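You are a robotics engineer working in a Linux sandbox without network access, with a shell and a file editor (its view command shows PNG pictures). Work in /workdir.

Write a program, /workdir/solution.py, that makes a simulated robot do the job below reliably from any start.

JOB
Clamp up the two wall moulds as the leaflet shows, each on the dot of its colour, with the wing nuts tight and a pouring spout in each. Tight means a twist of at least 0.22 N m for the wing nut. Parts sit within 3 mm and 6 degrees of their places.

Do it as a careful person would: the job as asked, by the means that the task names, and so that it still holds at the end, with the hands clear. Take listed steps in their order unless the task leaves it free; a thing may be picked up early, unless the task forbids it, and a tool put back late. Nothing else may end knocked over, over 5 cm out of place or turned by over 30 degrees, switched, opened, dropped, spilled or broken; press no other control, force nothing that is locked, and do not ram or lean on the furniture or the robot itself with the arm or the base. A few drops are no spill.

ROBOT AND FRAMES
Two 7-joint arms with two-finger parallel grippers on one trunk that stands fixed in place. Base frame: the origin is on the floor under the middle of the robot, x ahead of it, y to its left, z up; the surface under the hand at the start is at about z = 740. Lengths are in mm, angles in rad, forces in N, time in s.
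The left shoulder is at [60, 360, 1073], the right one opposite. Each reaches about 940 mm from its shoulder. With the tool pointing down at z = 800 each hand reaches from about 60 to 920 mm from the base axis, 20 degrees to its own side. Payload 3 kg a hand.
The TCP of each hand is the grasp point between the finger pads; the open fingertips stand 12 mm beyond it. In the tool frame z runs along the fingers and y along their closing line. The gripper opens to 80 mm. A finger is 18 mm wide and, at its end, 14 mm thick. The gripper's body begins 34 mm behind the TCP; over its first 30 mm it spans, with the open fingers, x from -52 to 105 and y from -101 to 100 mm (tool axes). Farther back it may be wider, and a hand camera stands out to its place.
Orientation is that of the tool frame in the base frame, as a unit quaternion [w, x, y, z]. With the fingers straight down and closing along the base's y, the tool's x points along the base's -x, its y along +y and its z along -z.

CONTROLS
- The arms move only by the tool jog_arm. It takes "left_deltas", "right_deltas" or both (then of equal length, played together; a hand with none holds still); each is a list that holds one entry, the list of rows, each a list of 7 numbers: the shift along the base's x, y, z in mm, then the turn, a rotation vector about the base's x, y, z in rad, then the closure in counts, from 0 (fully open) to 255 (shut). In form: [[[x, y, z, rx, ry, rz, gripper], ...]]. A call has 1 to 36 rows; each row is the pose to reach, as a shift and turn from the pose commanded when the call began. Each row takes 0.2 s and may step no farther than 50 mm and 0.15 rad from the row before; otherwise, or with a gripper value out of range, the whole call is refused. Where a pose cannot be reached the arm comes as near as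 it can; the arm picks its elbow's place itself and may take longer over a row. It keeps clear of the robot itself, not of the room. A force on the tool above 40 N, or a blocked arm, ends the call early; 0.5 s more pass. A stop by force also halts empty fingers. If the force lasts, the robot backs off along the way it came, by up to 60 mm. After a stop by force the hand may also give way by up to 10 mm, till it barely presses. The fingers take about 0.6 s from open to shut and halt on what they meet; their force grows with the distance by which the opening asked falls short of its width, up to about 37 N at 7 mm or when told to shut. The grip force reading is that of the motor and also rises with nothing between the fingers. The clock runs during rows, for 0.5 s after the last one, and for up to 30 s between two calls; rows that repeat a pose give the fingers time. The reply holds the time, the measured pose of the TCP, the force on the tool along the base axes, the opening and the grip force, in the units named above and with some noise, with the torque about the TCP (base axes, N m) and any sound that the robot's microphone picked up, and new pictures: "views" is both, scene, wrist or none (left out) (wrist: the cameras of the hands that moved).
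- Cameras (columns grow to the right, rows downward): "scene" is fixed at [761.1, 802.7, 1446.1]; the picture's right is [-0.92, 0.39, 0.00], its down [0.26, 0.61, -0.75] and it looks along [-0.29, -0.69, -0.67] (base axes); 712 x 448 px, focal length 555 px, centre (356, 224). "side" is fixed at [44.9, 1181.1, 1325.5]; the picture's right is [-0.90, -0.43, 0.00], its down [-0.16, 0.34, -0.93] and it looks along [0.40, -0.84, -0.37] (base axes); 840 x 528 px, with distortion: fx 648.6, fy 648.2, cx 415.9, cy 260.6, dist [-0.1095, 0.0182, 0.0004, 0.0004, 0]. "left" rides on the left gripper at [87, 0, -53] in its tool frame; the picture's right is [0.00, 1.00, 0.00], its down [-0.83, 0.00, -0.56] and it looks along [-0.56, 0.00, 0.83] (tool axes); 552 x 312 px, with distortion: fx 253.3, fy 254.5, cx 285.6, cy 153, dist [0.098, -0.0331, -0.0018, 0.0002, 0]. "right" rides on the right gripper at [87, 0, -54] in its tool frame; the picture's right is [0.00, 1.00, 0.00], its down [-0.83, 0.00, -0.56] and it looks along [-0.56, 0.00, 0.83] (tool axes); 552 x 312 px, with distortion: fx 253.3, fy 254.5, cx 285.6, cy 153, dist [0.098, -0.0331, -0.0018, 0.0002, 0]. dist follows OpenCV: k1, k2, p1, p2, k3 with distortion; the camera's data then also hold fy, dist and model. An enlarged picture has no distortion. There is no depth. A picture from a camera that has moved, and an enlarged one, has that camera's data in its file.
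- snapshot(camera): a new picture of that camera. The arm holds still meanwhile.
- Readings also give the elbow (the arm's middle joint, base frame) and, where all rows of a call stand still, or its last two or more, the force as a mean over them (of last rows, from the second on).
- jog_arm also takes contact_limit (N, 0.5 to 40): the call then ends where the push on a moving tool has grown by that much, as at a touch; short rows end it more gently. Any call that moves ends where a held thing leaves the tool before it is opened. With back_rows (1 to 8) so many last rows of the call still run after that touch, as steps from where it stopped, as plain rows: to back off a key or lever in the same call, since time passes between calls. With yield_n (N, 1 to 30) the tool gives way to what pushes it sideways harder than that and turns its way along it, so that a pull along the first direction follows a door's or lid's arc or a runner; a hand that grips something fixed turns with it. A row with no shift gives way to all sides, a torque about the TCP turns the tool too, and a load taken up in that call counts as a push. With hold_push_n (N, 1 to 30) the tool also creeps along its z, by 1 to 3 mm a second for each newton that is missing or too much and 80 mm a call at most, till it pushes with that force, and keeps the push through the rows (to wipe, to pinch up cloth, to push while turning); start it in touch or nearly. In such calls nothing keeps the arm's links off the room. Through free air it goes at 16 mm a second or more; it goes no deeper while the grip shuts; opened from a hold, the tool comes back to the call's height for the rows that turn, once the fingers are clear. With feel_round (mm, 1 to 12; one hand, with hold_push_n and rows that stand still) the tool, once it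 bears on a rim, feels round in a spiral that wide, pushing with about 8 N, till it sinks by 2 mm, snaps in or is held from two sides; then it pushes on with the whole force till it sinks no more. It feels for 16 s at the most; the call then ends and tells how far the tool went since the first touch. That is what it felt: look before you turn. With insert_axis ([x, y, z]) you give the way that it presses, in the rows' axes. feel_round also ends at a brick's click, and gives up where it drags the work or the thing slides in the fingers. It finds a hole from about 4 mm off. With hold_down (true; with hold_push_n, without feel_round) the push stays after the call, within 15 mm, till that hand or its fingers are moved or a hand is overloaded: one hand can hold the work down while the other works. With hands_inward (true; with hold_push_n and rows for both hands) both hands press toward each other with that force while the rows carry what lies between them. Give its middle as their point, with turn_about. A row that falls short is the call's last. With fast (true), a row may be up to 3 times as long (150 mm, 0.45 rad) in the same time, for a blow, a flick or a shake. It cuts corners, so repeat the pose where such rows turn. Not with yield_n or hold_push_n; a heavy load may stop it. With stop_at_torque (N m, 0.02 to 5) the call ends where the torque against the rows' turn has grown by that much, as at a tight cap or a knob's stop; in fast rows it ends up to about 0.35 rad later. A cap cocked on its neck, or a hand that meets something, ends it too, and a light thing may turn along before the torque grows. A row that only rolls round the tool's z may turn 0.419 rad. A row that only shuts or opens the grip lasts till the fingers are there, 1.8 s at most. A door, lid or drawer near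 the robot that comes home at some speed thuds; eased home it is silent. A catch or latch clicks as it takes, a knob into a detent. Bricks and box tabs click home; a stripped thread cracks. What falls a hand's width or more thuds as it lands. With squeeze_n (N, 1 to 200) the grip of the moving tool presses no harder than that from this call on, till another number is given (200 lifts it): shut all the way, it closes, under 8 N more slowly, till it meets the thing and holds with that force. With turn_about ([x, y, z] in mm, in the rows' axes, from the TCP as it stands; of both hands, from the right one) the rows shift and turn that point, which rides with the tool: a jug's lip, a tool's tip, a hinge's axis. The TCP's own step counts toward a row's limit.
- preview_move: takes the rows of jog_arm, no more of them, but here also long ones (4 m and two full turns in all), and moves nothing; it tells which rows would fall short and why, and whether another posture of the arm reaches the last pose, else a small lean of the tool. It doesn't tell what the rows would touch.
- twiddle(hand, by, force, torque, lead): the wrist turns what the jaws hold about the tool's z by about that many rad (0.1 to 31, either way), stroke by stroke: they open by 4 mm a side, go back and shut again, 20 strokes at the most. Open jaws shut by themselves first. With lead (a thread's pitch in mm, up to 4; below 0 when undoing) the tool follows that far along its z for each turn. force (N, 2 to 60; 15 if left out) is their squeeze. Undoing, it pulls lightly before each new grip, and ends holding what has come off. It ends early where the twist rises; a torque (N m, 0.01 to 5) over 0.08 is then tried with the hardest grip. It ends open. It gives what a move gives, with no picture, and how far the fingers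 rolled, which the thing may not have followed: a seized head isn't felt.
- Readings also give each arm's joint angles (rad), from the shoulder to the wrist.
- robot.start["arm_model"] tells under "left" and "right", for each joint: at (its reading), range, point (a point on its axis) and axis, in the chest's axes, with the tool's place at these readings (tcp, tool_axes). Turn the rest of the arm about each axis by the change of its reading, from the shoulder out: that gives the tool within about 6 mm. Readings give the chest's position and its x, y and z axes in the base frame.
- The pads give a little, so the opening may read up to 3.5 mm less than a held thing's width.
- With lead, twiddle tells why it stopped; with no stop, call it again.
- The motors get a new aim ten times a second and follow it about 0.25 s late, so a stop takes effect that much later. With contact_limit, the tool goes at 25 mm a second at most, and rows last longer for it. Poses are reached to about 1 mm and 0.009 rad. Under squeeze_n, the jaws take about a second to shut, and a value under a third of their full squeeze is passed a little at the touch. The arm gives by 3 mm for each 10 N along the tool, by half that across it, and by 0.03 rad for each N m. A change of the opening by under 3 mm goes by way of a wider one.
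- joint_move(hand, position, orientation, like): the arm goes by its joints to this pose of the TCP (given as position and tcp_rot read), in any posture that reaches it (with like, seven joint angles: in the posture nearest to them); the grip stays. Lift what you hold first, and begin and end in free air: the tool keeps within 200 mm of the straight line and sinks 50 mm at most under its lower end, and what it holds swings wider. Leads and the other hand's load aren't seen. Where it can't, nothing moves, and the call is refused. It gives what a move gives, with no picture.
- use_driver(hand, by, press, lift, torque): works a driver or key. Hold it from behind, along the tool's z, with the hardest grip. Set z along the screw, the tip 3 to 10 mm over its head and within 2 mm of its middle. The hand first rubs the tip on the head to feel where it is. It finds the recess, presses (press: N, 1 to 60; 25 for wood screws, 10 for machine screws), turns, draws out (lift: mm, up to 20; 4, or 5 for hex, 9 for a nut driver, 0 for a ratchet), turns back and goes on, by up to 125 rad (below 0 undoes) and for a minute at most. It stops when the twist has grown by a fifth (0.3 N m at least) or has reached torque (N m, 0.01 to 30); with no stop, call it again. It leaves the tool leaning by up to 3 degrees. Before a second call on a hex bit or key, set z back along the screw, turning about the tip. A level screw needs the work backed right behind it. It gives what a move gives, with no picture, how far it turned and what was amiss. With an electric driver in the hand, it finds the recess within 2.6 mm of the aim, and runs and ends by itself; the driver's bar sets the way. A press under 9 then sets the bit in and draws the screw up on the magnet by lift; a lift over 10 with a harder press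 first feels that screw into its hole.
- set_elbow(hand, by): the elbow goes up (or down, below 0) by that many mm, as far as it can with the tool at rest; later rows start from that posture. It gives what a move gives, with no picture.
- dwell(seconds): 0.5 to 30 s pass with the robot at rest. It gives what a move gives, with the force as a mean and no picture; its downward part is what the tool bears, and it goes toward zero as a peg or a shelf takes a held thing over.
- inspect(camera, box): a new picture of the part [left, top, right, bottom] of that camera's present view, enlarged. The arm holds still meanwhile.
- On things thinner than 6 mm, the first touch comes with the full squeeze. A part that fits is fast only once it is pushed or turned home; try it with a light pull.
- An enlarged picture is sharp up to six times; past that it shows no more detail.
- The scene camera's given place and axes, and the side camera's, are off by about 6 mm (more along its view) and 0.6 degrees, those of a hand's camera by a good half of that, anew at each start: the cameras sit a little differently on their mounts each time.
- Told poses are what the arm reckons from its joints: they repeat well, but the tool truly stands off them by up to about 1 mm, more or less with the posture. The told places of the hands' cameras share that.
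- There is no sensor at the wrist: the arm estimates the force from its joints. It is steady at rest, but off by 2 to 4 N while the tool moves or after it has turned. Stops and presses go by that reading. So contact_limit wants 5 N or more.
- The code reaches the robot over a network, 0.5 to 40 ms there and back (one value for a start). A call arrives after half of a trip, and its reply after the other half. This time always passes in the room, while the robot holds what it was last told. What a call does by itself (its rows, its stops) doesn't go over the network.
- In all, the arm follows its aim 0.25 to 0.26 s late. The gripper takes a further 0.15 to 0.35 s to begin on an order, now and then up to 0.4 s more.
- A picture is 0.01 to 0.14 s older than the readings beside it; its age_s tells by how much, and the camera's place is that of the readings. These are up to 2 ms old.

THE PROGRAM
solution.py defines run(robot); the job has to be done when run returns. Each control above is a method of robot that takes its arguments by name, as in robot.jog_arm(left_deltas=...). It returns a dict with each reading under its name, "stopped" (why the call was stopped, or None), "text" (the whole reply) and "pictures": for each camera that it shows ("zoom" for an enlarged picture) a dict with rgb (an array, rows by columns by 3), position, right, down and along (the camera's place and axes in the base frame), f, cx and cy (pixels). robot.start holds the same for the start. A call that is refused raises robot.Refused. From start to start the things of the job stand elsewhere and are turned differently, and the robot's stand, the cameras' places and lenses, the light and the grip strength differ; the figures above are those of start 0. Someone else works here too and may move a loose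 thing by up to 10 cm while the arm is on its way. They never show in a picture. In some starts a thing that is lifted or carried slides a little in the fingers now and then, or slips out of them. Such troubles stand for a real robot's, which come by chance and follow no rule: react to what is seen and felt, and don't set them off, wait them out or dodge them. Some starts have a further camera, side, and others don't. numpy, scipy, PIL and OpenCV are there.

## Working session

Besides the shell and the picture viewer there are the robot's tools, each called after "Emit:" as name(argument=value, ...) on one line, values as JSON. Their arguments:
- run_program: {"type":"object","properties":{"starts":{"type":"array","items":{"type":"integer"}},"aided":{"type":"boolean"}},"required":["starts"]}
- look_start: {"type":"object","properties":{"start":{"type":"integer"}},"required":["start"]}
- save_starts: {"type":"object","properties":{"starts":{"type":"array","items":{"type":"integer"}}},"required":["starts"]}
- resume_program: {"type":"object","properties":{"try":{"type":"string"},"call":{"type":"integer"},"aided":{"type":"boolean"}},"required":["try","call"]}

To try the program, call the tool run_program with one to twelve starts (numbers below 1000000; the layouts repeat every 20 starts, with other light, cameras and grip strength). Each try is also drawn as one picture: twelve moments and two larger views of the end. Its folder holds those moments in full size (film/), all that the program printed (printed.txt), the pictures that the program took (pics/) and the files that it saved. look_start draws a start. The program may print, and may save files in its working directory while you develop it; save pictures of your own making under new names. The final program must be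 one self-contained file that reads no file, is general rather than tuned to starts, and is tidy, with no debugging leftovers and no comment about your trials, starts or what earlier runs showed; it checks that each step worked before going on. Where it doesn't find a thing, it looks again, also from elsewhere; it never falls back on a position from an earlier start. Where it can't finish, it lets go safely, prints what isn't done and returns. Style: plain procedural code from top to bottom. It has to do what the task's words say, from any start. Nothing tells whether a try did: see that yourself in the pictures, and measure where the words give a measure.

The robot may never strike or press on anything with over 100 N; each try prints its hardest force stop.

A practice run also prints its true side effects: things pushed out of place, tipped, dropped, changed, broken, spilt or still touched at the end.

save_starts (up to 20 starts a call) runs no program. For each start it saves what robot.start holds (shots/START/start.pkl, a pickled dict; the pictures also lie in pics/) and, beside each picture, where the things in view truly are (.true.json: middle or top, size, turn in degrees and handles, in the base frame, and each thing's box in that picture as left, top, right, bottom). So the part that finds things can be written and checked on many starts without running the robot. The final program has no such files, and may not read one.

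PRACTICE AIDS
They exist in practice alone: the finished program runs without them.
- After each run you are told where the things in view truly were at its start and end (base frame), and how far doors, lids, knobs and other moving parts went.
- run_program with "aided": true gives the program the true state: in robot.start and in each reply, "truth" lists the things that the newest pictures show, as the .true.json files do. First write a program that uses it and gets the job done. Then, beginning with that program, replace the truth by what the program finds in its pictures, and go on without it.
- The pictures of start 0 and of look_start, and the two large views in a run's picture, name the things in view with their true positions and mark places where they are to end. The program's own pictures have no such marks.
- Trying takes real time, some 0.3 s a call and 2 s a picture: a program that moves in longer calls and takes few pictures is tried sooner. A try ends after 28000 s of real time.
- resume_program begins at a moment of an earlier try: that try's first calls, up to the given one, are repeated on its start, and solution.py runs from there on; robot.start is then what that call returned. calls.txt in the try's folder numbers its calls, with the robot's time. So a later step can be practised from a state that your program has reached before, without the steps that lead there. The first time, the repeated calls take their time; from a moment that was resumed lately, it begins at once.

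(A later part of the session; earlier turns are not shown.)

```bash
cd /workdir && cat src/h_find.py src/i_plan.py
```

```text
# ---------------------------------------------------------------- finding things in pictures

CELL = 4
CELLS = grid(*map(np.arange, AREA_LOW, AREA_HIGH, (CELL, CELL)), 0)[:, :, 0]
# Range of hue in degrees and of strength, for each material.
COLOURS = {"grey": (-181, 181, -1, 0.12), "pink": (-40, 10, 0.2, 9), "brown": (16, 42, 0.22, 9),
           "amber": (55, 88, 0.65, 9), "blue": (-175, -115, 0.2, 9)}


def chroma(view):
    return -np.diff(np.log(cv2.blur(view["rgb"], (3, 3)).astype(np.float32) + 5), axis=2)


def colour_cast(views):
    """The tint that grey has in these views."""
    tints = np.concatenate([chroma(view)[::4, ::4].reshape(-1, 2) for view in views])
    cast = np.array([0.0, 0.03])
    for width in (0.14, 0.08):
        cast = np.median([cast, *tints[norm(tints - cast) < width]], 0)
    return cast


def covered(view, things):
    """The pixels of the view that the things cover."""
    mask = np.zeros(view["rgb"].shape[:2], np.uint8)
    for shape, pose in things:
        for solid in shape["solids"]:
            pixels = np.clip(project(view, apply(pose, solid["corners"])), -2e4, 2e4)
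            cv2.fillConvexPoly(mask, cv2.convexHull(pixels.round().astype(np.int32)), 1)
    return mask


def colour_map(views, colour, height):
    """For each cell of the table, the share of the views that show the colour at that height above it."""
    low, high, weak, strong = COLOURS[colour]
    votes, voters = np.zeros((2, *CELLS.shape[:2]), np.float32)
    for view in views:
        tint = chroma(view) - state["cast"][view["hand"]]
        hue = np.degrees(np.arctan2(tint[..., 1], tint[..., 0]))
        mask = (hue > low) & (hue < high) & (norm(tint) > weak) & (norm(tint) < strong)
        mask &= covered(view, things(["leaflet"])) == 0
        pixels = project(view, CELLS + (TABLE + height) * UP)
        votes += inside(view, pixels) * sample(cv2.blur(mask.astype(np.float32), (3, 3)), pixels)
        voters += inside(view, pixels)
    return votes / np.maximum(voters, 1) * (on_table(CELLS, 50) if "board" in state["poses"] else 1)


def peaks(scores, least, count, apart):
    """The cells with the highest scores that lie so far apart."""
    cells = []
    while len(cells) < count and scores.max() > least:
        cells.append(np.unravel_index(scores.argmax(), scores.shape))
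        scores = np.where(norm(CELLS - CELLS[cells[-1]]) < apart, least, scores)
    return cells


def patches(marks, yaws, count, apart):
    """Level poses at which the marks (map, place along x, length, width) best lie on patches of their maps."""
    scores = np.zeros((len(yaws), *CELLS.shape[:2]), np.float32)
    for shares, x, length, width in marks:
        half = int((np.hypot(abs(x) + length / 2, width / 2) + 20) / CELL)
        steps = CELL * np.arange(-half, half + 1)
        for score, yaw in zip(scores, yaws):
            own = apply(shift(-x) @ turn(z=-yaw), grid(steps, steps, 0)[:, :, 0])
            out = (np.abs(own[..., :2]) - [length / 2, width / 2]).max(-1)
            body, rim = out <= 0, (out > 2) & (out < 12)
            kernel = (body / body.sum() - 0.6 * rim / rim.sum()) / len(marks)
            score += cv2.filter2D(shares, -1, kernel, borderType=cv2.BORDER_CONSTANT)
    best = scores.argmax(0)
    return [shift(*CELLS[cell]) @ turn(z=yaws[best[cell]]) for cell in peaks(scores.max(0), 0.2, count, apart)]


def missing(names):
    return [name for name in names if name not in state["poses"] and name not in dict.fromkeys(
        held[0] for held in state["held"].values())]


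def showing(views, point, border=20):
    return [view for view in views if inside(view, project(view, point), border)]


def find_furniture(views):
    """Finds the work board, which lies across in front of the robot, and the leaflet that stands behind it."""
    level = {"reaches": (16, 10, 6, 3, 2), "leeway": (20, 20, 0.001, 1e-5, 1e-5, 0.1)}
    state["poses"].pop("leaflet", None)
    grey = colour_map(views, "grey", 8)
    guesses = patches([(grey, 0, 660, 300)], np.linspace(-0.6, 0.6, 31) - np.pi / 2, 1, 0)
    if accept("board", [fit(SHAPES["board"], shift(z=TABLE) @ guess, views, **level) for guess in guesses], 0.08):
        board = state["poses"]["board"]
        behind = apply(inv(board), CELLS)[..., 1]
        marks = [(grey * (behind > 158) * (behind < 250), 0, 425, 24)]
        guesses = patches(marks, yaw_of(board) + np.linspace(-0.1, 0.1, 11), 4, 12)
        accept("leaflet", [fit(SHAPES["leaflet"], guess @ shift(0, y, TABLE), views, **level)
                           for guess in guesses for y in (-12, -35)], 0.08)


def find_plate(views):
    """Finds the plate by the colours of its dots, or of what has been put on them."""
    if "bar" in state["placed"]:
        marks = [(colour_map(views, "brown", 70), 0, 270, 50)]
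        guesses = [guess @ turn(z=yaw) for guess in patches(marks, circle(60, np.pi), 1, 0) for yaw in circle(2)]
        guesses = [guess for guess in guesses if guess[:3, 0] @ state["poses"]["bar"][:3, 0] * state["placed"]["bar"][0, 0] > 0]
    else:
        marks = [(colour_map(views, colour, 45), x, 85, 55) if f"{colour} keyed half" in state["placed"]
                 else (colour_map(views, colour, 22), x, 23, 23) for colour, x in DOTS.items()]
        guesses = patches(marks, circle(90), 2, 30)
    whole = assembly()
    return accept("plate", [fit(whole, shift(z=TABLE + height) @ guess, views, reaches=(10, 7, 5, 3, 2, 1))
                            for guess in guesses for height in (3, BOARD_HEIGHT)], 0.12)


def find_flat_parts(names, colour, views):
    """Finds the mould halves of one colour, or the bar, as plain blocks; their marks then tell which is which."""
    length, width, height = (270, 50, BAR_HEIGHT) if names == ["bar"] else (85, 55, HALF_HEIGHT)
    block = make_shape([box(-1, 1, -1, 1, -1, 1) * [length, width, height] / 2])
    for patch in patches([(colour_map(views, colour, 25), 0, length, width)], circle(45, np.pi), 3, length / 2):
        if not missing(names) or any(norm(patch[:2, 3] - pose[:2, 3]) < 15 for _, pose in things(names)):
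            continue
        under = apply(patch, grid(np.linspace(-0.4, 0.4, 25) * length, np.linspace(-0.4, 0.4, 5) * width, 0))
        guess = shift(z=height_at(height_map(all_but()), under).mean() + 3 + height / 2) @ patch
        middle, others = guess[:3, 3], all_but("board")
        half = np.ptp(apply(guess, block["corners"]), axis=0) / 2 + 8
        near = look_twice(middle, 200 + length / 2, half)
        if not near:
            continue
        leans = (0, 0), (0.2, 0), (-0.2, 0), (0, 15 / length), (0, -15 / length)
        groups = [[guess @ turn(z=yaw) @ turn(*lean) for yaw in (-0.04, 0, 0.04)] for lean in leans]
        pose = fit(block, best_fit(block, groups, near[:1], others, 18, 2)[0], near, others, (6, 4, 3, 2, 1))[0]
        guesses = [pose @ turn(z=yaw) @ attitude @ shift(z=-height / 2)
                   for attitude in ATTITUDES[kind_of(names[0])][:2] for yaw in circle(2)]
        fits = [(name, fit(shape_of(name), guess, near, others, (1.5, 1, 1))) for name in missing(names) for guess in guesses]
        name, found = max(fits, key=lambda entry: merit(entry[1]))
        accept(name, [found], 0.45)


def odd_spots(views, count):
    """Places where the views show crossing edges that no known thing accounts for, the plainest first."""
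    known = all_but()
    votes, voters = np.zeros((2, *CELLS.shape[:2]), np.float32)
    ground = height_at(cv2.erode(height_map(known), np.ones((13, 13))), CELLS)
    for view in views:
        weight = 1 - 0.7 * covered(view, all_but("board")).astype(np.float32)
        marks = [apply(pose, shape["points"][seen_edges(view, shape, pose)]) for shape, pose in known]
        for pixel in project(view, np.vstack(marks)).round().astype(int).tolist():
            cv2.circle(weight, pixel, 5, 0, -1)
        weight[cv2.dilate(covered(view, things(["leaflet"]) + view["near"]), np.ones((15, 15))) > 0] = 0
        right, down = slopes_of(view["rgb"], 1.3)
        xx, xy, yy = (cv2.GaussianBlur((a * b).sum(2) * weight, (0, 0), 8)
                      for a, b in ((right, right), (right, down), (down, down)))
        crossing = np.sqrt(np.maximum((xx + yy) / 2 - np.hypot((xx - yy) / 2, xy), 0))
        pixels = project(view, CELLS + (ground[..., None] + 10) * UP)
        votes += inside(view, pixels, 12) * sample(crossing, pixels)
        voters += inside(view, pixels, 12)
    return [CELLS[cell] for cell in peaks(votes / np.maximum(voters, 1) * on_table(CELLS, 50), 0.008, count, 24)]


def fit_small_part(name, spot, views):
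    """Fits of a nut or a spout near the spot, for the ways in which it may lie."""
    steps = np.arange(-15, 16, 2)
    around = height_at(height_map(all_but(name)), spot + grid(steps, steps, 0))
    grounds = {round(height) for height in np.percentile(around, (15, 65, 88), method="nearest")}
    fits = []
    for attitude in ATTITUDES[kind_of(name)]:
        yaws = circle(24) if abs(attitude[2, 2]) < 0.99 else circle(12 if "nut" in name else 1, np.pi)
        groups = [[resting(name, turn(z=yaw) @ attitude, (*spot[:2], ground)) for yaw in yaws] for ground in grounds]
        if views and all(hits.mean() < 0.66 for _, hits in fits):
            fits.append(best_fit(shape_of(name), groups, views, all_but(name)))
    return fits


def find_small_parts(names, spots):
    for spot in spots:
        known = [middle_of(name, state["poses"][name]) for name in named("nut") + named("spout") if name in state["poses"]]
        if missing(names) and all(norm((middle - spot)[:2]) > 18 for middle in known):
            near = look_twice(spot + (TABLE + 25) * UP, 220, (35, 35, 25))
            name = missing(names)[0]
            accept(name, fit_small_part(name, spot, near), 0.46)


def look_again(name):
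    """Measures a part that has just been let go, and gives the views of it."""
    pose = state["poses"].pop(name)
    middle, half = middle_of(name, pose), np.ptp(apply(pose, shape_of(name)["corners"]), axis=0) / 2 + 25
    views = look_twice(middle, 170 + half.max(), half)
    groups = [[pose @ turn(z=yaw)] for yaw in np.linspace(-0.4, 0.4, 1 if is_small(name) else 9) * (not is_small(name))]
    fits = [best_fit(shape_of(name), groups, views, all_but(), spread=9)] if views else []
    if is_small(name) and all(hits.mean() < 0.6 for _, hits in fits):
        fits += fit_small_part(name, middle * [1, 1, 0], views)
    if not accept(name, fits, 0.46):
        raise Trouble(f"the {name} is not where it was left")
    return views


def survey(offset=0.0):
    """Looks over the whole table, makes sure of the things that are known and finds those that are not."""
    stations = [np.array([x + offset, y, TABLE + 10]) for k, y in enumerate((-290 - abs(offset), 15, 320 + abs(offset)))
                for x in (470, 650, 830)[::(-1) ** k]]
    views = [view for point in stations for view in look(looker(point), point, 410, (130, 230, 0))]
    if len(state["calibrated"]) < 2:
        state["cast"] = {hand: colour_cast([view for view in views if view["hand"] == hand]) for hand in HANDS}
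        find_furniture(views)
        if missing(["board", "leaflet"]) or not find_plate(views):
            raise Trouble("the board, the leaflet or the plate is not to be seen")
        for hand in HANDS:
            calibrate(hand)
        find_furniture(views)
    elif not find_plate(views):
        raise Trouble("the plate is not to be seen")
    for name in [name for name in PLACES if name in state["poses"] and name not in state["placed"]]:
        pose = state["poses"].pop(name)
        accept(name, [fit(shape_of(name), pose, showing(views, pose[:3, 3], 0), all_but(), (2, 1))], 0.45)
    for colour, word in (*zip(DOTS, DOTS), ("brown", "bar")):
        if missing(named(word)):
            find_flat_parts(named(word), colour, views)
    cups = patches([(colour_map(views, "amber", 36), 0, 27, 27)], [0], 4, 26)
    find_small_parts(named("spout"), [cup[:3, 3] for cup in cups])
    find_small_parts(named("nut"), odd_spots(views, 7))


# ---------------------------------------------------------------- choosing grasps

def pinches(name, width, points, yaws, pads):
    """Grasps that pinch a part at one of its points with one spot (x, z) of the pads, from any pitch that is possible.

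    Points and spots come with a cost."""
    hand, part = make_shape(HAND_BODIES, spacing=50), skin_of(shape_of(name), 1.2 if width < 40 else 4)
    grasps = []
    for (*point, one), yaw, pitch, (x, z, two) in itertools.product(points, yaws, circle(24), pads):
        tool = shift(*point) @ turn(z=yaw) @ turn(y=pitch) @ DOWN @ shift(-x, 0, -z)
        own = apply(inv(tool), part)
        gripped = np.r_[0, own[(np.abs(own[:, 0]) < 8.8) & (np.abs(own[:, 2] - 2.3) < 9.3), 1]]
        if max(abs(gripped.max() - width / 2), abs(gripped.min() + width / 2)) < 0.8 and all(
                (own[::9] @ solid["planes"][:, :3].T + solid["planes"][:, 3]).max(1).min() > 6 for solid in hand["solids"]):
            grasps.append((tool, width, one + two))
    return grasps


HUB_GRASP, SWEEP, NUT_GAP = 15.0, 1.9, 48.0
ACROSS = circle(2) + np.pi / 2
TIP_PADS = [(0, 4.4, 0), (0, 7, 0.4), (-4, 6.4, 0.2), (4, 6.4, 0.2), (-6, 8.5, 0.8), (6, 8.5, 0.8)]
# For each kind of part: the tool's poses in the part's axes, the widths between the pads and the costs.
GRASPS = {kind: tuple(map(np.array, zip(*grasps))) for kind, grasps in {
    "half": pinches("pink keyed half", 55.0, [(x, 0, 9, abs(x) / 30) for x in (0, -12, 12, -28, 28)], circle(2),
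                    [(0, 5, 0), (0, 10, 0.5), (0, 13, 1.5), (0, 15.5, 3)]),
    "bar": pinches("bar", 50.0, [(x, 0, 6, abs(x) / 20) for x in (0, -20, 20, -40, 40)], circle(2),
                   [(0, 7.5, 0), (0, 11, 1.5)]),
    "nut": pinches("nut", 16.0, [(0, 0, 6, 0)], circle(2), [(0, HUB_GRASP - 6, 0)])
    + pinches("nut", 3.4, [(x, 0, 16, 0.5) for x in (-14, 14)], circle(2), [(0, 9, 0), (0, 10.5, 1)])
    + pinches("nut", 36.0, [(0, 0, 13, 0)], ACROSS, TIP_PADS)
    + pinches("nut", 35.0, [(0, 0, 13, 1)], [*ACROSS - 0.36, *ACROSS + 0.36], TIP_PADS),
    "spout": pinches("spout", 30.0, [(0, 0, 39, 0)], circle(12), [(0, 2, 0), (0, 7, 0.5)]),
}.items()}


def stud_tool(hand, plate, name, angle, height=BAR_TOP):
    """The tool round a nut at this height on its stud, turned by an angle from the middle of the wrist's range."""
    yaw = angle - SIDE[hand] * np.pi / 2 - yaw_of(plate)
    return plate @ shift(PLACES[name][0, 3], 0, height + HUB_GRASP) @ turn(z=yaw) @ DOWN


def sweep_costs(plates, name, maps):
    """What it costs each hand to turn a nut, for each pose of the plate."""
    costs = []
    for k, hand in enumerate(HANDS):
        tools = np.array([stud_tool(hand, plate, name, angle) for plate in plates for angle in np.linspace(-SWEEP, SWEEP, 9)])
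        costs.append(rate(tools, np.full(len(tools), NUT_GAP), maps)[0][k].reshape(len(plates), -1).max(1))
    return np.array(costs)


def goals(name):
    """The poses on the plate that are all as good as the part's place. A nut is set on so that half a turn can follow."""
    if "nut" in name:
        yaws = circle(2) - yaw_of(state["poses"]["plate"])
    else:
        yaws = circle(1 if "keyed" in name else 12 if "spout" in name else 2)
    return np.array([PLACES[name] @ turn(z=yaw) for yaw in yaws])


def grasp_costs(poses, grasps, maps):
    """Costs (by hand, pose and grasp) and openings (by pose and grasp) for a part at each of the poses."""
    tools, widths, extra = grasps
    rated = [rate((poses[k:k + 20, None] @ tools).reshape(-1, 4, 4), np.tile(widths, len(poses[k:k + 20])), maps)
             for k in range(0, len(poses), 20)]
    costs, gaps = (np.hstack(parts) for parts in zip(*rated))
    return costs.reshape(2, len(poses), -1) + extra, gaps.reshape(len(poses), -1)


def goal_costs(name, grasps, maps, drop=0.0):
    """The same for a part at its goals. A nut has to be held by its hub, from above, with room to turn it."""
    plate = state["poses"]["plate"]
    costs, gaps = grasp_costs(shift(z=drop) @ plate @ goals(name), grasps, maps)
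    if "nut" in name:
        for cost, hand, sweep in zip(costs, HANDS, sweep_costs([plate], name, maps)):
            off = inv(stud_tool(hand, plate, name, np.pi / 2, PLACES[name][2, 3])) @ plate @ goals(name)[:, None] @ grasps[0]
            cost += np.where((off[..., 0, 0] > 0.8) & (off[..., 2, 2] > 0.975) & (norm(off[..., :2, 3]) < 7), sweep, np.inf)
    return costs, gaps


def rests(name, maps, every):
    """Pairs of poses on free, level ground near the robot: where the part can be let go, and how it then lies."""
    attitudes, points = ATTITUDES[kind_of(name)], skin_of(shape_of(name), 8)
    pairs = [(attitude, attitude) for attitude in attitudes["spout" in name:]]
    if kind_of(name) in ("nut", "half"):
        pairs += [(turn(*unit(rotvec(attitudes[2])) * tilt), turn()) for tilt in (-0.52, -0.26, 0.26, 0.52)]
    spots = grid(np.arange(400, 800, 20), np.arange(-440, 441, 20), 0).reshape(-1, 3)
    spots = spots[on_table(spots, 90)]
    spots[:, 2] = height_at(maps[0], spots)
    crowd = height_at(cv2.blur(maps[BODY_MARGIN], (120, 120)), spots) - spots[:, 2]
    spots = spots[np.argsort(norm(spots[:, :2] - [560, 0]) + 25 * np.abs(crowd))]
    spots, lowest, result = spots[spots[:, 2] < TABLE + BOARD_HEIGHT + 2], cv2.erode(maps[0], np.ones((21, 21))), []
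    for (put, rest), yaw in itertools.product(pairs if every else pairs[:1], circle(8)):
        under = apply(resting(name, turn(z=yaw) @ put, np.zeros(3)), points) + spots[:, None]
        free = spots[height_at(maps[BODY_MARGIN], under).max(1) < height_at(lowest, under).min(1) + 1]
        for spot in [*free[:1], *free[norm(free - free[:1]) > 150][:1]]:
            result.append([resting(name, turn(z=yaw) @ attitude, spot) for attitude in (put, rest)])
    if not result:
        raise Trouble(f"there is no room to put the {name} down")
    return np.array(result)


def plan(name, direct=True):
    """Hand, grasp and stops for a part, or None if it cannot be gripped.

    Stops are the poses, with their onward costs, at which it may be put down if it cannot go to its place at once."""
    maps, grasps = obstacles(name), GRASPS[kind_of(name)]
    here = grasp_costs(state["poses"][name][None], grasps, maps)[0][:, 0] + state["misgivings"][name]
    onward = goal_costs(name, grasps, obstacles(*loose()))[0].min(1)
    total, stops = here + onward + (0 if direct else np.inf), None
    for every in (False, True):
        if np.isfinite(here.min() + onward.min()) and total.min() > here.min() + (30 if every else 7):
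            pairs = rests(name, maps, every)
            put, take = (grasp_costs(pairs[:, k], grasps, maps)[0] for k in (0, 1))
            for _ in range(4):
                rest = (take + onward[:, None]).min((0, 2)) + 4 + 4 * norm((pairs[:, 0] - pairs[:, 1])[:, :3, 2])
                by_stop = (put + rest[:, None]).min(1)
                onward = np.minimum(onward, by_stop)
            if (here + by_stop).min() < total.min():
                total, stops = here + by_stop, (pairs[:, 0], rest)
    hand, grasp = np.unravel_index(np.minimum(total, here + 1000).argmin(), total.shape)
    return (HANDS[hand], grasp, stops) if np.isfinite(here).any() else None


def graspable(name, maps):
    return np.isfinite(grasp_costs(state["poses"][name][None], GRASPS[kind_of(name)], maps)[0]).any()


def slides(name, maps, borne):
    """Poses to which a thing can be slid in a straight line: along an edge, or till this share of it is on level ground."""
    pose = state["poses"][name]
    level, lowest = levelled(name, pose), cv2.erode(maps[0], np.ones((3, 3)))
    points, poses = apply(level, skin_of(shape_of(name), 5)), []
    for angle in circle(24):
        offsets = np.outer(np.arange(0, 160, 5), turn(z=angle)[:3, 0])
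        ground = height_at(lowest, points + offsets[:, None])
        blocked = np.cumsum(np.diff(ground.max(1)) > 2)
        for k in (k for k in (3, 4, 5, 6, 8, 10, 13, 18, 24, 30) if not blocked[k]):
            if (ground[k] > ground[k].max() - 2).mean() >= borne:
                poses.append(shift(*offsets[k]) @ shift(z=ground[k].max() - points[:, 2].min()) @ level)
            elif borne < 1 and (np.abs(ground[k] - ground[0]) < 2).mean() > 0.95:
                poses.append(shift(*offsets[k]) @ pose)
    return np.array(poses)
```

```bash
cd /workdir && cat src/j_hands.py src/k_nuts.py
```

```text
# ---------------------------------------------------------------- picking up and putting down

# How far each kind of part goes down from where it first meets its pins, keys, studs or hole.
ENTRIES = {"keyed": 7.0, "holed": 5.0, "bar": 22.0, "nut": 4.0, "spout": 20.0}
# How far a part may sink when it is let go because the fingertips have touched down first.
DROP = 2.5


def corners_of(name, pose):
    return apply(pose, shape_of(name)["corners"])


def above(hand, tool):
    return shift(z=max(55, -cruise_room(hand, [tool])[0])) @ tool


def drawn_back(tool):
    return shift(*25 * way_out(tool)) @ tool


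def rise(hand):
    back = drawn_back(state["aim"][hand])
    return move(hand, back, above(hand, back), stride=14, free=False)


def feel(hand, target, limit=8.0, pace=1.0):
    """Goes toward the target in short rows till something is touched, and tells whether it was."""
    start = state["aim"][hand]
    count = int(min(norm((target - start)[:3, 3]) / pace + 1, 36))
    return bool(send(hand, between(hand, start, target, np.arange(1, count + 1) / count), contact_limit=limit)["stopped"])


def arrive(hand, tool):
    """Feels the way to a tool pose, and tells whether the hand got there."""
    return any(not feel(hand, tool, 9, 2.5) or norm((tool_pose(hand) - tool)[:3, 3]) < 3 for _ in range(2))


def last_look(hand, name):
    """Makes sure that a thing under the hand still lies where it did."""
    pose, shape = state["poses"][name], assembly() if name == "plate" else shape_of(name)
    views = [picture(hand, corners_of(name, pose), 20)]
    found = best_fit(shape, [[pose]], views, all_but(name, *state["placed"]), spread=3, leeway=(3, 3, 3, 0.1, 0.1, 0.1))
    if not accept(name, [found], 0.42):
        raise Trouble(f"the {name} is no longer where it was")


def reach_for(hand, name, grasp, gap):
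    """Brings the fingers to just above their place on a thing, and gives that place."""
    travel(hand, above(hand, drawn_back(state["poses"][name] @ grasp)))
    grip(hand, gap)
    last_look(hand, name)
    move(hand, drawn_back(state["poses"][name] @ grasp), stride=14)
    last_look(hand, name)
    move(hand, drawn_back(state["poses"][name] @ grasp))
    return state["poses"][name] @ grasp


def take_hold(hand, tool, width, squeeze=200):
    """Feels the way to the tool pose and shuts the fingers there. Tells whether they hold a thing so wide."""
    gap = state["gap"][hand]
    if not arrive(hand, tool):
        return False
    grip(hand, 0, squeeze_n=squeeze)
    held = fills(hand, width)
    if not held:
        grip(hand, gap)
    return held


def fills(hand, width):
    return max(width - 4.5, 0.8) < reading(hand, "opening") < width + 2.5


def measure_seat(hand):
    """Sees how the part sits in the fingers now."""
    name, seat, width = state["held"][hand]
    if not fills(hand, width):
        raise Trouble(f"the {name} has slipped from the fingers")
    views = [picture(hand, corners_of(name, tool_pose(hand) @ seat), 25)]
    shape, tool = shape_of(name), views[0]["tool"]
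    if not is_small(name):  # the flat pads keep flat sides from rolling
        shape = {**shape, "freedom": np.array([1, 1, 1, 1e-3, 1, 1])}
        seat = seat @ turn(x=np.arctan(seat[1, 2] / seat[1, 1]))
    slid = [[tool @ turn(y=pitch) @ shift(x, 0, z) @ seat for x in (-7, 0, 7) for z in (-3, 0, 3, 6)]
            for pitch in np.linspace(-0.5, 0.5, 11)]
    same, other = (best_fit(shape, groups, views, spread=4.5) for groups in ([[tool @ seat]], slid))
    pose, hits = other if merit(other) > merit(same) and other[1].mean() > same[1].mean() + 0.05 else same
    if hits.mean() < 0.35:
        raise Trouble(f"the {name} is not to be seen in the fingers")
    state["held"][hand] = name, inv(tool) @ pose, width


def held_grasp(hand):
    _, seat, width = state["held"][hand]
    return inv(seat)[None], np.array([width]), 0


def pick(hand, name, number):
    grasp, width, _ = (values[number] for values in GRASPS[kind_of(name)])
    gap = rate((state["poses"][name] @ grasp)[None], width[None], obstacles(name))[1][0]
    tool = reach_for(hand, name, grasp, gap)
    if not take_hold(hand, tool, width, 25 if "spout" in name else 200):
        state["misgivings"][name] += 3 * (norm((GRASPS[kind_of(name)][0] - grasp)[:, :3, 3]) < 5)
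        raise Trouble(f"the fingers did not get hold of the {name}")
    seat = inv(tool_pose(hand)) @ state["poses"].pop(name)
    state["held"][hand], state["tries"] = (name, seat, width), 0
    rise(hand)
    measure_seat(hand)


def hover(hand, pose, lift):
    """Brings the held part to a pose, lifted by a vector, and gives the opening with which to let go there."""
    maps = obstacles()
    for stage in ("above", "near", "there"):
        costs, gaps = grasp_costs(shift(z=DROP) @ pose[None], held_grasp(hand), maps)
        if np.isinf(costs[HANDS.index(hand)]).all():
            raise Trouble(f"the {state['held'][hand][0]} sits badly in the fingers")
        tool = shift(*lift) @ pose @ inv(state["held"][hand][1])
        if stage == "above":
            travel(hand, above(hand, shift(z=-25) @ tool))
        elif move(hand, tool, stride=12)["stopped"]:
            raise Trouble(f"the {hand} hand was stopped ({state['reading']['stopped']})")
        if stage != "there":
            measure_seat(hand)
    return gaps[0, 0]


def let_go(hand, gap):
    name, seat, _ = state["held"].pop(hand)
    state["poses"][name] = tool_pose(hand) @ seat
    grip(hand, gap)
    rise(hand)


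def set_down(hand, poses, onward):
    """Puts the held part down at the cheapest of the poses, and sees how it lies."""
    name = state["held"][hand][0]
    costs = grasp_costs(shift(z=DROP) @ poses, held_grasp(hand), obstacles())[0][HANDS.index(hand), :, 0] + onward
    if np.isinf(costs).all():
        raise Trouble(f"the {name} cannot be put down as it sits in the fingers")
    pose = poses[costs.argmin()]
    gap = hover(hand, pose, 10 * UP)
    feel(hand, shift(z=-4) @ pose @ inv(state["held"][hand][1]), 6)
    let_go(hand, gap)
    look_again(name)


def put_away(hand):
    """Lowers what the hand holds onto free ground by touch alone, and lets go."""
    name, seat, _ = state["held"][hand]
    tools = np.array([shift(*middle_of(name, pose)[:2], CRUISE) @ turn(z=yaw_of(pose @ inv(seat) @ DOWN)) @ DOWN
                      for pose in rests(name, obstacles(), every=False)[:, 0]])
    costs = rate(shift(z=-65) @ tools, np.full(len(tools), 68), obstacles())[0][HANDS.index(hand)]
    travel(hand, above(hand, tools[costs.argmin()]))
    for _ in range(3):
        if feel(hand, shift(z=-90) @ state["aim"][hand], 8, 2.5):
            break
    let_go(hand, min(reading(hand, "opening") + 24, 80))


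def sink(hand, home, axis):
    """Lowers the held part along an axis, feeling round for the way where it catches. Tells whether it gets home."""
    def short():
        return (tool_pose(hand) - home)[:3, 3] @ axis

    for count in range(4):
        if count:
            send(hand, [state["aim"][hand]] * 3, hold_push_n=8, feel_round=3.5, insert_axis=(-axis).tolist())
        touched = feel(hand, shift(*-(short() + 6) * axis) @ state["aim"][hand])
        if short() < 1.5 or not fills(hand, state["held"][hand][2]):
            return touched and short() > -4.5 and fills(hand, state["held"][hand][2])
    return False


def put_in(hand, goal):
    """Puts the held part into its place on the plate, and gives the opening to let go with."""
    name = state["held"][hand][0]
    for yaw in (0, 0.007, -0.007):
        sight_plate(hand, state["poses"]["plate"] @ goal @ inv(state["held"][hand][1]), goal, 150 if name == "bar" else 70)
        place = state["poses"]["plate"] @ goal @ turn(z=yaw)
        gap = hover(hand, place, next(depth + 5 for word, depth in ENTRIES.items() if word in name) * place[:3, 2])
        start = state["aim"][hand]
        if sink(hand, place @ inv(state["held"][hand][1]), place[:3, 2]):
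            return gap
        move(hand, shift(z=(start - state["aim"][hand])[2, 3]) @ state["aim"][hand], stride=6)
    raise Trouble(f"the {name} does not go into its place")


def nearest_goal(name):
    """The goal that is nearest to where a part lies, and how far its corners are from it."""
    own, corners = inv(state["poses"]["plate"]) @ state["poses"][name], shape_of(name)["corners"]
    if is_small(name):
        goal = PLACES[name] @ turn(z=yaw_of(own))
        goal[2, 3] = np.clip(own[2, 3], BAR_TOP, STUD_TOP - 2) if "nut" in name else goal[2, 3]
    else:
        goal = max(goals(name), key=lambda goal: goal[:3, 0] @ own[:3, 0])
    return goal, norm(apply(own, corners) - apply(goal, corners)).max()


def check_placed(name):
    """Counts the part as placed if it is seen in its place, and tells whether it is."""
    views = look_again(name)
    accept("plate", [fit(assembly(), state["poses"]["plate"], views, things([name]), (3, 2, 1, 0.6))], 0.3)
    goal, miss = nearest_goal(name)
    if miss < 3:
        state["placed"][name] = goal
    return miss < 3


# ---------------------------------------------------------------- sliding what cannot be lifted

RUN_UP = 8.0
LEANS = np.array([turn(z=yaw) @ turn(y=pitch) @ DOWN for yaw in circle(24) for pitch in np.linspace(-0.9, 0.9, 13)])


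def handles():
    """Tool poses and widths for a hold on the plate's middle stud, or on the nut that is on it."""
    if "nut 1" in state["placed"]:
        tools, widths, extra = GRASPS["nut"]
        return state["poses"]["nut 1"] @ tools[extra < 0.5], widths[extra < 0.5]
    point = apply(state["poses"]["plate"], [0, 0, STUD_TOP + 5 if "bar" in state["placed"] else 62])
    return shift(*point) @ LEANS, np.full(len(LEANS), 6.0)


def behind(name, ahead):
    """Tool poses and widths for shut fingertips just behind a part and in line with its middle."""
    pose, axes = state["poses"][name], turn(z=np.arctan2(ahead[1], ahead[0]))
    frame = shift(*middle_of(name, pose)[:2]) @ axes
    part = apply(inv(frame) @ pose, skin_of(shape_of(name), 3))
    rear = part[(np.abs(part[:, 1]) < 15) & (part[:, 0] < 0)]
    tools = []
    for lean, tip in itertools.product(LEANS, part[:, 2].min() + np.array([5, 14])):
        fingers = apply(lean, finger_skins(0)[0])
        lift = tip - fingers[:, 2].min()
        fingers = fingers[fingers[:, 2] + lift < rear[:, 2].max()]
        if tip < rear[:, 2].max() - 5:
            x, y, _ = fingers[fingers[:, 0] > fingers[:, 0].max() - 1.5].mean(0)
            tools.append(frame @ shift(rear[:, 0].min() - RUN_UP - x, -y, lift) @ lean)
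    return np.reshape(tools, (-1, 4, 4)), np.zeros(len(tools))


def slide(name, ends, costs):
    """Slides a thing to the cheapest of the poses: the plate by its middle stud, a part by a push from the side."""
    pose, pushed = state["poses"][name], name != "plate"
    ways = np.array([middle_of(name, end) - middle_of(name, pose) for end in ends]) * [1, 1, 0]
    later = obstacles(name) if pushed else obstacles(name, *state["placed"])
    first = obstacles() if pushed else obstacles(name, "nut 1")
    costs, choices = costs + norm(ways) / 30, []
    for k in np.argsort(costs)[:40]:
        if any(choice[0] < costs[k] + 1.5 for choice in choices):
            break
        tools, widths = behind(name, ways[k]) if pushed else handles()
        way = ways[k] + pushed * RUN_UP * unit(ways[k])
        total = costs[k] + rate(tools, widths, first)[0]
        total += sum(rate(shift(*way * part) @ tools, widths, later)[0] for part in (0.33, 0.67, 1)) / 3
        hand, number = np.unravel_index(total.argmin(), total.shape)
        choices.append((total.min(), HANDS[hand], inv(pose) @ tools[number], widths[number], way, ends[k]))
    cost, hand, grasp, width, way, end = min(choices, key=lambda choice: choice[0])
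    if np.isinf(cost):
        raise Trouble(f"the {name} cannot be got at")
    tool = reach_for(hand, name, grasp, 0 if pushed else width + 14)
    if not (arrive(hand, tool) if pushed else take_hold(hand, tool, width)):
        raise Trouble(f"the fingers did not get at the {name}")
    feel(hand, shift(*way) @ state["aim"][hand], 10 if pushed else 25, 3)
    if pushed:
        move(hand, shift(*-4 * unit(way)) @ state["aim"][hand], free=False)
    else:
        grip(hand, width + 14)
    rise(hand)
    state["poses"][name] = end


# ---------------------------------------------------------------- wing nuts

PITCH = 1.0
TWIST = 0.4  # N m that a nut is to bear, well over the 0.22 that is asked


def nut_angle(hand, pose):
    """The wrist's angle for a tool or nut pose, as stud_tool counts it."""
    return wrap(yaw_of(pose @ DOWN) + SIDE[hand] * np.pi / 2)


def stroke(hand, angle, pace, **options):
    """Turns the gripped nut clockwise on its stud by the angle, following the thread."""
    plate, start = state["poses"]["plate"], state["aim"][hand]
    axis = shift(*start[:3, 3] - plate[:3, 3]) @ plate
    if hand in state["held"]:
        axis[:3, 3] = (start @ state["held"][hand][1])[:3, 3]
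    angles = np.linspace(0, angle, int(angle / pace) + 2)[1:]
    return send(hand, [axis @ turn(z=-a) @ shift(z=-PITCH * a / (2 * np.pi)) @ inv(axis) @ start for a in angles], **options)


def roll_to(hand, tool):
    """Takes the open fingers round the nut to the tool pose."""
    angle = nut_angle(hand, state["aim"][hand]) - nut_angle(hand, tool)
    for part in (0.5, 0.5) if abs(angle) > 3.1 else (1,):
        angles = np.linspace(0, part * angle, int(abs(part * angle) / 0.39) + 2)[1:]
        send(hand, [state["aim"][hand] @ turn(z=a) for a in angles])
    move(hand, tool, stride=10)


def watch_nut(hand, name):
    """With the hand over a nut: measures where the plate is, and how the nut stands on its stud."""
    nut = state["placed"].pop(name)
    views = [picture(hand, apply(state["poses"]["plate"] @ nut, box(-40, 40, -40, 40, -10, 20)))]
    seen = accept("plate", [best_fit(assembly(), [[state["poses"]["plate"]]], views, things([name]), spread=4.5,
                                     leeway=(3, 3, 1, 0.003, 0.003, 0.05))], 0.25)
    stud = state["poses"]["plate"] @ shift(PLACES[name][0, 3], 0, nut[2, 3])
    groups = [[stud @ shift(z=z) @ turn(z=yaw) for yaw in circle(24, np.pi)] for z in (-1.5, 0, 1.5)]
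    if seen and not accept(name, [best_fit(SHAPES["nut"], groups, views, things(["plate"]), spread=1.5,
                                           leeway=(0.3, 0.3, 3, 0.02, 0.02, 0.3))], 0.35):
        raise Trouble(f"the {name} is not to be seen on its stud")
    state["placed"][name] = inv(state["poses"]["plate"]) @ state["poses"][name]
    if not seen:
        raise Trouble("the plate is no longer where it was")
    return state["placed"][name]


def twist_reading(hand):
    return np.mean([call("dwell", seconds=0.5)[f"{hand}_ft_torque"][2] for _ in range(4)])


def start_nut(hand):
    """Gives the nut that is held on its stud its first half turn."""
    name, seat, _ = state["held"][hand]
    stroke(hand, 3.1, 0.14, stop_at_torque=0.6)
    state["poses"][name] = tool_pose(hand) @ seat
    state["placed"][name] = inv(state["poses"]["plate"]) @ state["poses"][name]
    del state["held"][hand]
    grip(hand, NUT_GAP)


def go_to_nut(name):
    """Lowers the open fingers of the better placed hand round a nut on its stud, and tells which hand that is."""
    plate = state["poses"]["plate"]
    costs = sweep_costs([plate], name, obstacles(name, "plate"))[:, 0] + [0.5 * parked(hand) for hand in HANDS]
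    if np.isinf(costs).all():
        raise Trouble(f"the {name} is out of reach")
    hand = HANDS[costs.argmin()]
    travel(hand, above(hand, stud_tool(hand, plate, name, np.pi / 2)))
    grip(hand, NUT_GAP, squeeze_n=200)
    height = watch_nut(hand, name)[2, 3]
    tool = stud_tool(hand, state["poses"]["plate"], name, np.pi / 2, height + 2)
    if not arrive(hand, tool):
        raise Trouble(f"the fingers met something on their way round the {name}")
    return hand


def feel_tight(hand, room, stride, limit):
    """Turns the gripped nut on in short steps till the torque reads the limit or stays high, and gives that reading."""
    strained = 0
    while room > 0.05:
        step = min(0.1 if strained else stride, room)
        stroke(hand, step, 0.12, stop_at_torque=1.0)
        room -= step
        if strained or reading(hand, "ft_torque")[2] > 0.25:
            twist = twist_reading(hand)
            strained = strained + 1 if twist > 0.27 else 0
            if twist > limit or strained > 8:
                return twist
    return None


def screw(hand, name):
    """Turns a nut down stroke by stroke till it bears the twist. That eases the other nuts, unless it hardly turns."""
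    nut, turned_by, limit = watch_nut(hand, name), 0.0, TWIST + 0.17
    for _ in range(24):
        angle = wrap(nut_angle(hand, state["poses"][name]) - SWEEP + np.pi / 2, np.pi) + SWEEP - np.pi / 2
        roll_to(hand, stud_tool(hand, state["poses"]["plate"], name, angle, max(nut[2, 3], BAR_TOP)))
        grip(hand, 0)
        room, loaded = min(angle + SWEEP, 3.1), None
        if nut[2, 3] > BAR_TOP + 2.2 and name not in state["down"]:
            stroke(hand, room, 0.39, stop_at_torque=0.6)
        else:
            loaded = feel_tight(hand, room, 0.15 if name in state["down"] else 0.35, limit)
        rolled = angle - nut_angle(hand, tool_pose(hand))
        grip(hand, NUT_GAP)
        before, nut = nut, watch_nut(hand, name)
        turned_by += rolled + wrap(yaw_of(before) - yaw_of(nut) - rolled, np.pi)
        if loaded is not None and nut[2, 3] < BAR_TOP + 2.2:
            state["down"].add(name)
            if loaded - twist_reading(hand) > TWIST:
                state["tight"] = {name} | (state["tight"] if turned_by < 0.3 else set())
                return rise(hand)
            limit = min(limit + 0.08, 2 * TWIST)
    raise Trouble(f"the {name} does not come tight")
```

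```bash
cd /workdir && cat src/z_run.py; cat tools/build.sh tools/ed.py tools/nuts.sh tools/why.sh; cat exp/dev3.py exp/e9.py
```

```text
# ---------------------------------------------------------------- the job

def begin(robot):
    state.update(robot=robot, reading=robot.start, poses={}, placed={}, held={}, tries=0)
    state.update(calibrated=set(), down=set(), tight=set())
    state["misgivings"] = {name: np.zeros(len(GRASPS[kind_of(name)][0])) for name in PLACES}
    state["arms"] = {hand: arm_model(robot.start, hand) for hand in HANDS}
    state["lens"] = {hand: robot.start["pictures"][hand] for hand in HANDS}
    state["aim"] = {hand: tool_pose(hand) for hand in HANDS}
    state["mount"], state["gap"], state["landings"] = (dict.fromkeys(HANDS, value) for value in (MOUNT, 80.0, 1))


def to_do():
    """The parts that still need work, in order. Nuts that have been eased are tightened again before the spouts go in."""
    names = [name for name in PLACES if name not in (state["tight"] if "nut" in name else state["placed"])]
    return sorted(names, key=lambda name: ("spout" in name, name in state["down"]))


def share_out():
    """Names like parts so that each goes to the place on its own side, or stays in the place where it is."""
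    def cost(poses):
        ways = np.array([norm((state["poses"]["plate"] @ PLACES[name] - pose)[:2, 3]) for name, pose in zip(names, poses)])
        return (ways ** 2 + 1e6 * (ways > 6)).sum()

    for kind in ("nut", "spout"):
        names = [name for name in loose() if kind in name]
        state["poses"].update(zip(names, min(itertools.permutations(pose for _, pose in things(names)), key=cost)))


def turning_costs(plates, spare):
    """What it costs to turn all nuts for each pose of the plate, with so much reach to spare."""
    maps = obstacles("plate", *PLACES)
    return np.max([sweep_costs(shift(spare) @ plates, name, maps).min(0) for name in named("nut")], 0)


def bring_plate_near():
    """Slides the plate to where all nuts can be turned, or clears away a part that stops it from going there."""
    for spare, other in itertools.product((9, 5), (None, *loose())):
        ends = slides("plate", obstacles("plate", other, *state["placed"]), 1)
        if len(ends) and np.isfinite(costs := turning_costs(ends, spare)).any():
            if other:
                return fetch(other, direct=False)
            slide("plate", ends, costs)
            return survey()
    raise Trouble("the plate cannot be brought into reach")


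def in_the_way(current):
    """A part that should be moved early: it lies on the plate, or the clamped moulds would shut it in."""
    plate = state["poses"]["plate"]
    for name in loose():
        before = [(shape_of(part), plate @ PLACES[part]) for part in itertools.takewhile(name.__ne__, PLACES)]
        over = (np.abs(apply(inv(plate) @ state["poses"][name], skin_of(shape_of(name), 8)))[:, :2] < [140, 38]).all(1)
        near = norm((state["poses"][name] - plate)[:3, 3]) < 280
        if name != current and (over.any() or near and not graspable(name, obstacles(*loose(), more=before))
                                and graspable(name, obstacles(name))):
            return name
    return None


def fetch(name, direct=True):
    """Does one move toward holding a part as its place needs: picks it up, puts it down anew, or gets at it."""
    route, maps, grasps = plan(name, direct), obstacles(name), GRASPS[kind_of(name)]
    if route:
        hand, number, stops = route
        pick(hand, name, number)
        if stops:
            set_down(hand, *stops)
        return
    for other in loose():
        if other != name and graspable(name, obstacles(name, other)) and graspable(other, obstacles(other)):
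            return fetch(other, direct=False)
    ends = slides(name, maps, 0.65)
    if not len(ends):
        raise Trouble(f"the {name} is hemmed in")
    costs = sum(grasp_costs(shift(spare) @ ends, grasps, maps)[0].min((0, 2)) for spare in (0, 10))
    x, y, _ = unit((inv(state["poses"][name]) @ ends)[:, :3, 3]).T
    slide(name, ends, np.minimum(costs, 20 + norm(ends[:, :2, 3] - [560, 0]) / 8) + 8 * np.abs(x * y))
    look_again(name)


def set_aside(hand):
    pairs = rests(state["held"][hand][0], obstacles(), every=True)
    set_down(hand, pairs[:, 0], 8 * norm((pairs[:, 0] - np.eye(4))[:, :3, 2]))


def deliver(hand, name):
    """Puts the held part into its place, or down on the table if it cannot go there as it sits in the fingers."""
    held = state["held"][hand][0]
    costs = goal_costs(held, held_grasp(hand), obstacles(), DROP)[0][HANDS.index(hand), :, 0]
    if held != name or np.isinf(costs).all():
        return set_aside(hand)
    gap = put_in(hand, goals(name)[costs.argmin()])
    if "nut" in name:
        start_nut(hand)
        return screw(hand, name)
    let_go(hand, gap)
    if not check_placed(name):
        raise Trouble(f"the {name} does not sit in its place")


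def advance(name):
    """Does the next thing that is needed to get the part into its place."""
    share_out()
    if state["held"]:
        deliver(next(iter(state["held"])), name)
    elif missing([name]):
        raise Trouble(f"the {name} has not been found")
    elif "spout" not in name and np.isinf(turning_costs([state["poses"]["plate"]], 0 if state["placed"] else 4)):
        bring_plate_near()
    elif name in state["placed"]:
        screw(go_to_nut(name), name)
    elif nearest_goal(name)[1] > 6 or not check_placed(name):
        other = in_the_way(name)
        fetch(other or name, direct=other is None)


def free_hands(keep):
    """Opens fingers that are shut on a fixed thing and puts away what is held, unless it may be kept and sits well."""
    for hand in HANDS:
        opening = reading(hand, "opening")
        if opening < 0.8:
            state["held"].pop(hand, None)
        elif hand not in state["held"] and state["gap"][hand] == 0:
            grip(hand, min(opening + 12, 80))
        elif hand in state["held"] and not (keep and fills(hand, state["held"][hand][2])):
            put_away(hand)


def recover(setbacks):
    """After a setback, a part that is still held gets two more tries; otherwise the table is looked over anew."""
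    call("dwell", seconds=1)
    state["tries"] += 1
    free_hands(keep=state["tries"] < 3)
    if not state["held"]:
        survey((0, 0, -60, 50, -30, 25)[setbacks % 6])


def attempt(step, *arguments):
    """Does a step, and tells whether it worked."""
    try:
        step(*arguments)
    except (Trouble, state["robot"].Refused) as trouble:
        print(f"Setback: {trouble}")
        return False
    return True


def run(robot):
    begin(robot)
    setbacks, sure = dict.fromkeys(PLACES, 0), False
    for _ in range(150):
        name = next(iter(to_do()), None)
        if name is None or setbacks[name] > 9:
            break
        sure = attempt(advance, name) if sure else attempt(recover, setbacks[name])
        setbacks[name] += not sure
    attempt(free_hands, False)
    for hand in sorted(HANDS, key=parked):
        attempt(travel, hand, PARK[hand])
    print(f"Not done: {', '.join(to_do())}" if to_do() else "Both moulds are clamped up.")
cd /workdir; cat src/*.py exp/dev3.py exp/e9.py > solution.py; python -m pyflakes solution.py 2>/dev/null | head; python -c "import solution"
def sub(f,a,b):
    f='/workdir/'+f; s=open(f).read(); assert s.count(a)==1,(f,a,s.count(a)); open(f,'w').write(s.replace(a,b))
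def redef(f,name,text):
    import re
    f='/workdir/'+f; s=open(f).read(); i=s.index(f'def {name}('); m=re.search(r'\n\n\n(?=\S)',s[i:]); j=i+m.start()+1 if m else len(s)
    open(f,'w').write(s[:i]+text.lstrip('\n')+s[j+(2 if not text else 0):])
grep "NUT\|strokes\|twist\|> screw" $1/dev.txt | sed -e 's/twist \[.*\] /tw /' -e 's/^\[[^]]*\] //' | awk '/^tw/{t=t" "$2;next} /^strokes/{s=$0; sub(/strokes /,"",s); gsub(/0\./,".",s); if (NF>2) printf "   tw%s | %s\n",t,s; t=""; next} /^NUT/{z=z" "$5; next} /screw/{print "   last tw" t " z" z; z=""; t=""; print} END{print "   last tw" t " z" z}'
# why.sh RUN PATTERN BEFORE AFTER
grep -v "reply: \(left\|right\) hand out of reach\|force on the tool changed\|accept survey\|twist \[" $1/dev.txt | grep -B$3 -A$4 "PRINT.*$2" | cut -c1-170

import pickle, time, builtins, sys
np.set_printoptions(precision=2, suppress=True, linewidth=200)
DEV = {"calls": 0, "t0": time.time(), "views": [], "truth": {}, "n": 0}
def show(pose): return f"{pose[:3,3].round(1)} yaw {np.degrees(yaw_of(pose)):.1f} tilt {np.degrees(tilt_of(pose)):.1f}"
def small(E): return f"{E[:3,3]} {np.degrees(rotvec(E)).round(1)}"
def log(*a):
    with open("dev.txt", "a") as f: builtins.print(f"[{DEV['calls']} {state['reading'].get('clock')} {time.time()-DEV['t0']:.0f}]", *a, file=f)
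def print(*a): log("PRINT", *a); builtins.print(*a)
_call = call
def call(name, **k):
    r = _call(name, **k); DEV["calls"] += 1
    if r.get("truth"): DEV["last_truth"] = r["truth"]
    for h in HANDS:
        if f"{h}_deltas" in k or k.get("hand") == h:
            with open("joints.txt", "a") as f: builtins.print(DEV["calls"], name, h, *r[h + "_position"], *r[h + "_tcp_rot"], *r[h + "_joint angles"], *r[h + "_elbow"], file=f)
    x = [l for l in r["text"].split("\n") if not l.startswith(("left_", "right_", "chest", "left joints allow", "right joints allow", "clock", "stops so far"))]
    if x and name != "inspect": log("   reply:", " | ".join(x)[:110])
    return r
def truth_near(name, pose):
    key = "keyed" if "keyed" in name else "holed" if "holed" in name else kind_of(name); c = middle_of(name, pose)
    C = [t for t in DEV.get("last_truth", []) + state["robot"].start.get("truth", []) * (not state["placed"]) if key in t["name"] and "tilt" in t]
    if not C: return ""
    t = min(C, key=lambda t: norm(c - t["centre"]))
    return f"ERR {(c - t['centre']).round(1)} {wrap(np.degrees(yaw_of(pose)) - t['yaw'], 360 if key in ('keyed', 'plate') else 180):.1f} {np.degrees(tilt_of(pose)) - t['tilt']:.1f}"
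def caller():
    f = sys._getframe(2)
    while f.f_code.co_name in ("look", "look_twice", "<listcomp>", "<genexpr>"): f = f.f_back
    return f.f_code.co_name
_picture = picture
def picture(hand, points, margin=6):
    v = _picture(hand, points, margin); DEV["view"] = v
    DEV["views"].append({"tag": caller(), "c": np.mean(points, 0), "opening": float(reading(hand, "opening")), "call": DEV["calls"], **{a: v[a] for a in ("hand", "rgb", "tool", "f", "centre")}})
    return v
def draw(tag, shape, pose):
    v = DEV["view"]; im = v["rgb"].copy()
    for u in project(v, apply(pose, shape["points"][seen_edges(v, shape, pose)])): cv2.circle(im, tuple(np.round(u * 16).astype(int).tolist()), 8, (0, 255, 0), -1, cv2.LINE_AA, 4)
    cv2.imwrite(f"o{DEV['calls']:04d}_{tag.replace(' ', '_')}.jpg", im[..., ::-1])
_accept = accept
def accept(name, fits, least):
    ok = _accept(name, fits, least)
    if fits:
        b = max(fits, key=merit); log("accept" if ok else "REJECT", sys._getframe(1).f_code.co_name, name, show(b[0]), f"q {b[1].mean():.2f}/{len(b[1])}", truth_near(name, b[0]))
        draw(name, assembly() if name == "plate" else shape_of(name), b[0])
    return ok
def dump(): pickle.dump({"log": DEV["views"], "truth": state["robot"].start.get("truth"), "state": {k: v for k, v in state.items() if k not in ("robot", "reading")}}, open("log.pkl", "wb"))

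def traced(fn, fmt=None):
    def g(*a, **k):
        log(">", fn.__name__, *[x for x in a if isinstance(x, (str, int, float, np.integer))])
        return fn(*a, **k)
    return g
for _n in "pick set_down put_in slide check_placed set_aside survey start_nut fetch put_away screw go_to_nut recover".split(): globals()[_n] = traced(globals()[_n])
_ms = measure_seat
def measure_seat(hand):
    old = state["held"][hand][1]; global best_fit; _b = best_fit; Q = []
    def best_fit(*a, **k): r = _b(*a, **k); Q.append(round(float(r[1].mean()), 2)); return r
    try: _ms(hand)
    finally:
        best_fit = _b
        name, seat, _ = state["held"][hand]
        log("seat", name, "change", small(seat @ inv(old)), "q", Q, "open", reading(hand, "opening")); draw("seat", shape_of(name), DEV["view"]["tool"] @ seat)
_feel = feel
def feel(hand, target, *a, **k):
    r = _feel(hand, target, *a, **k); log("feel", r, "left", (tool_pose(hand) - target)[:3, 3], "F", reading(hand, "wrist_force")); return r
def twist_reading(hand):
    T = np.array([call("dwell", seconds=0.5)[f"{hand}_ft_torque"][2] for _ in range(4)]); log("twist", T, T.mean().round(2)); return T.mean()
_stroke = stroke
def stroke(hand, angle, pace, **k):
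    r = _stroke(hand, angle, pace, **k); DEV.setdefault("T", []).append(f"{angle:.2f}:{reading(hand, 'ft_torque')[2]}{'!' if r['stopped'] else ''}"); return r
_watch = watch_nut
def watch_nut(hand, name):
    if DEV.get("T"): log("strokes", *DEV.pop("T"))
    p = _watch(hand, name); log("NUT", name, f"z {p[2,3]:.2f} yaw {wrap(yaw_of(p), np.pi):.2f}", "plate", show(state["poses"]["plate"]), sorted(state["tight"])); return p
_ng = nearest_goal
def nearest_goal(name):
    r = _ng(name)
    if r[1] < 20: log("miss", name, round(r[1], 2))
    return r
_run = run
def run(robot):
    try: _run(robot)
    finally: dump(); print(round(time.time() - DEV["t0"]), "s")
```

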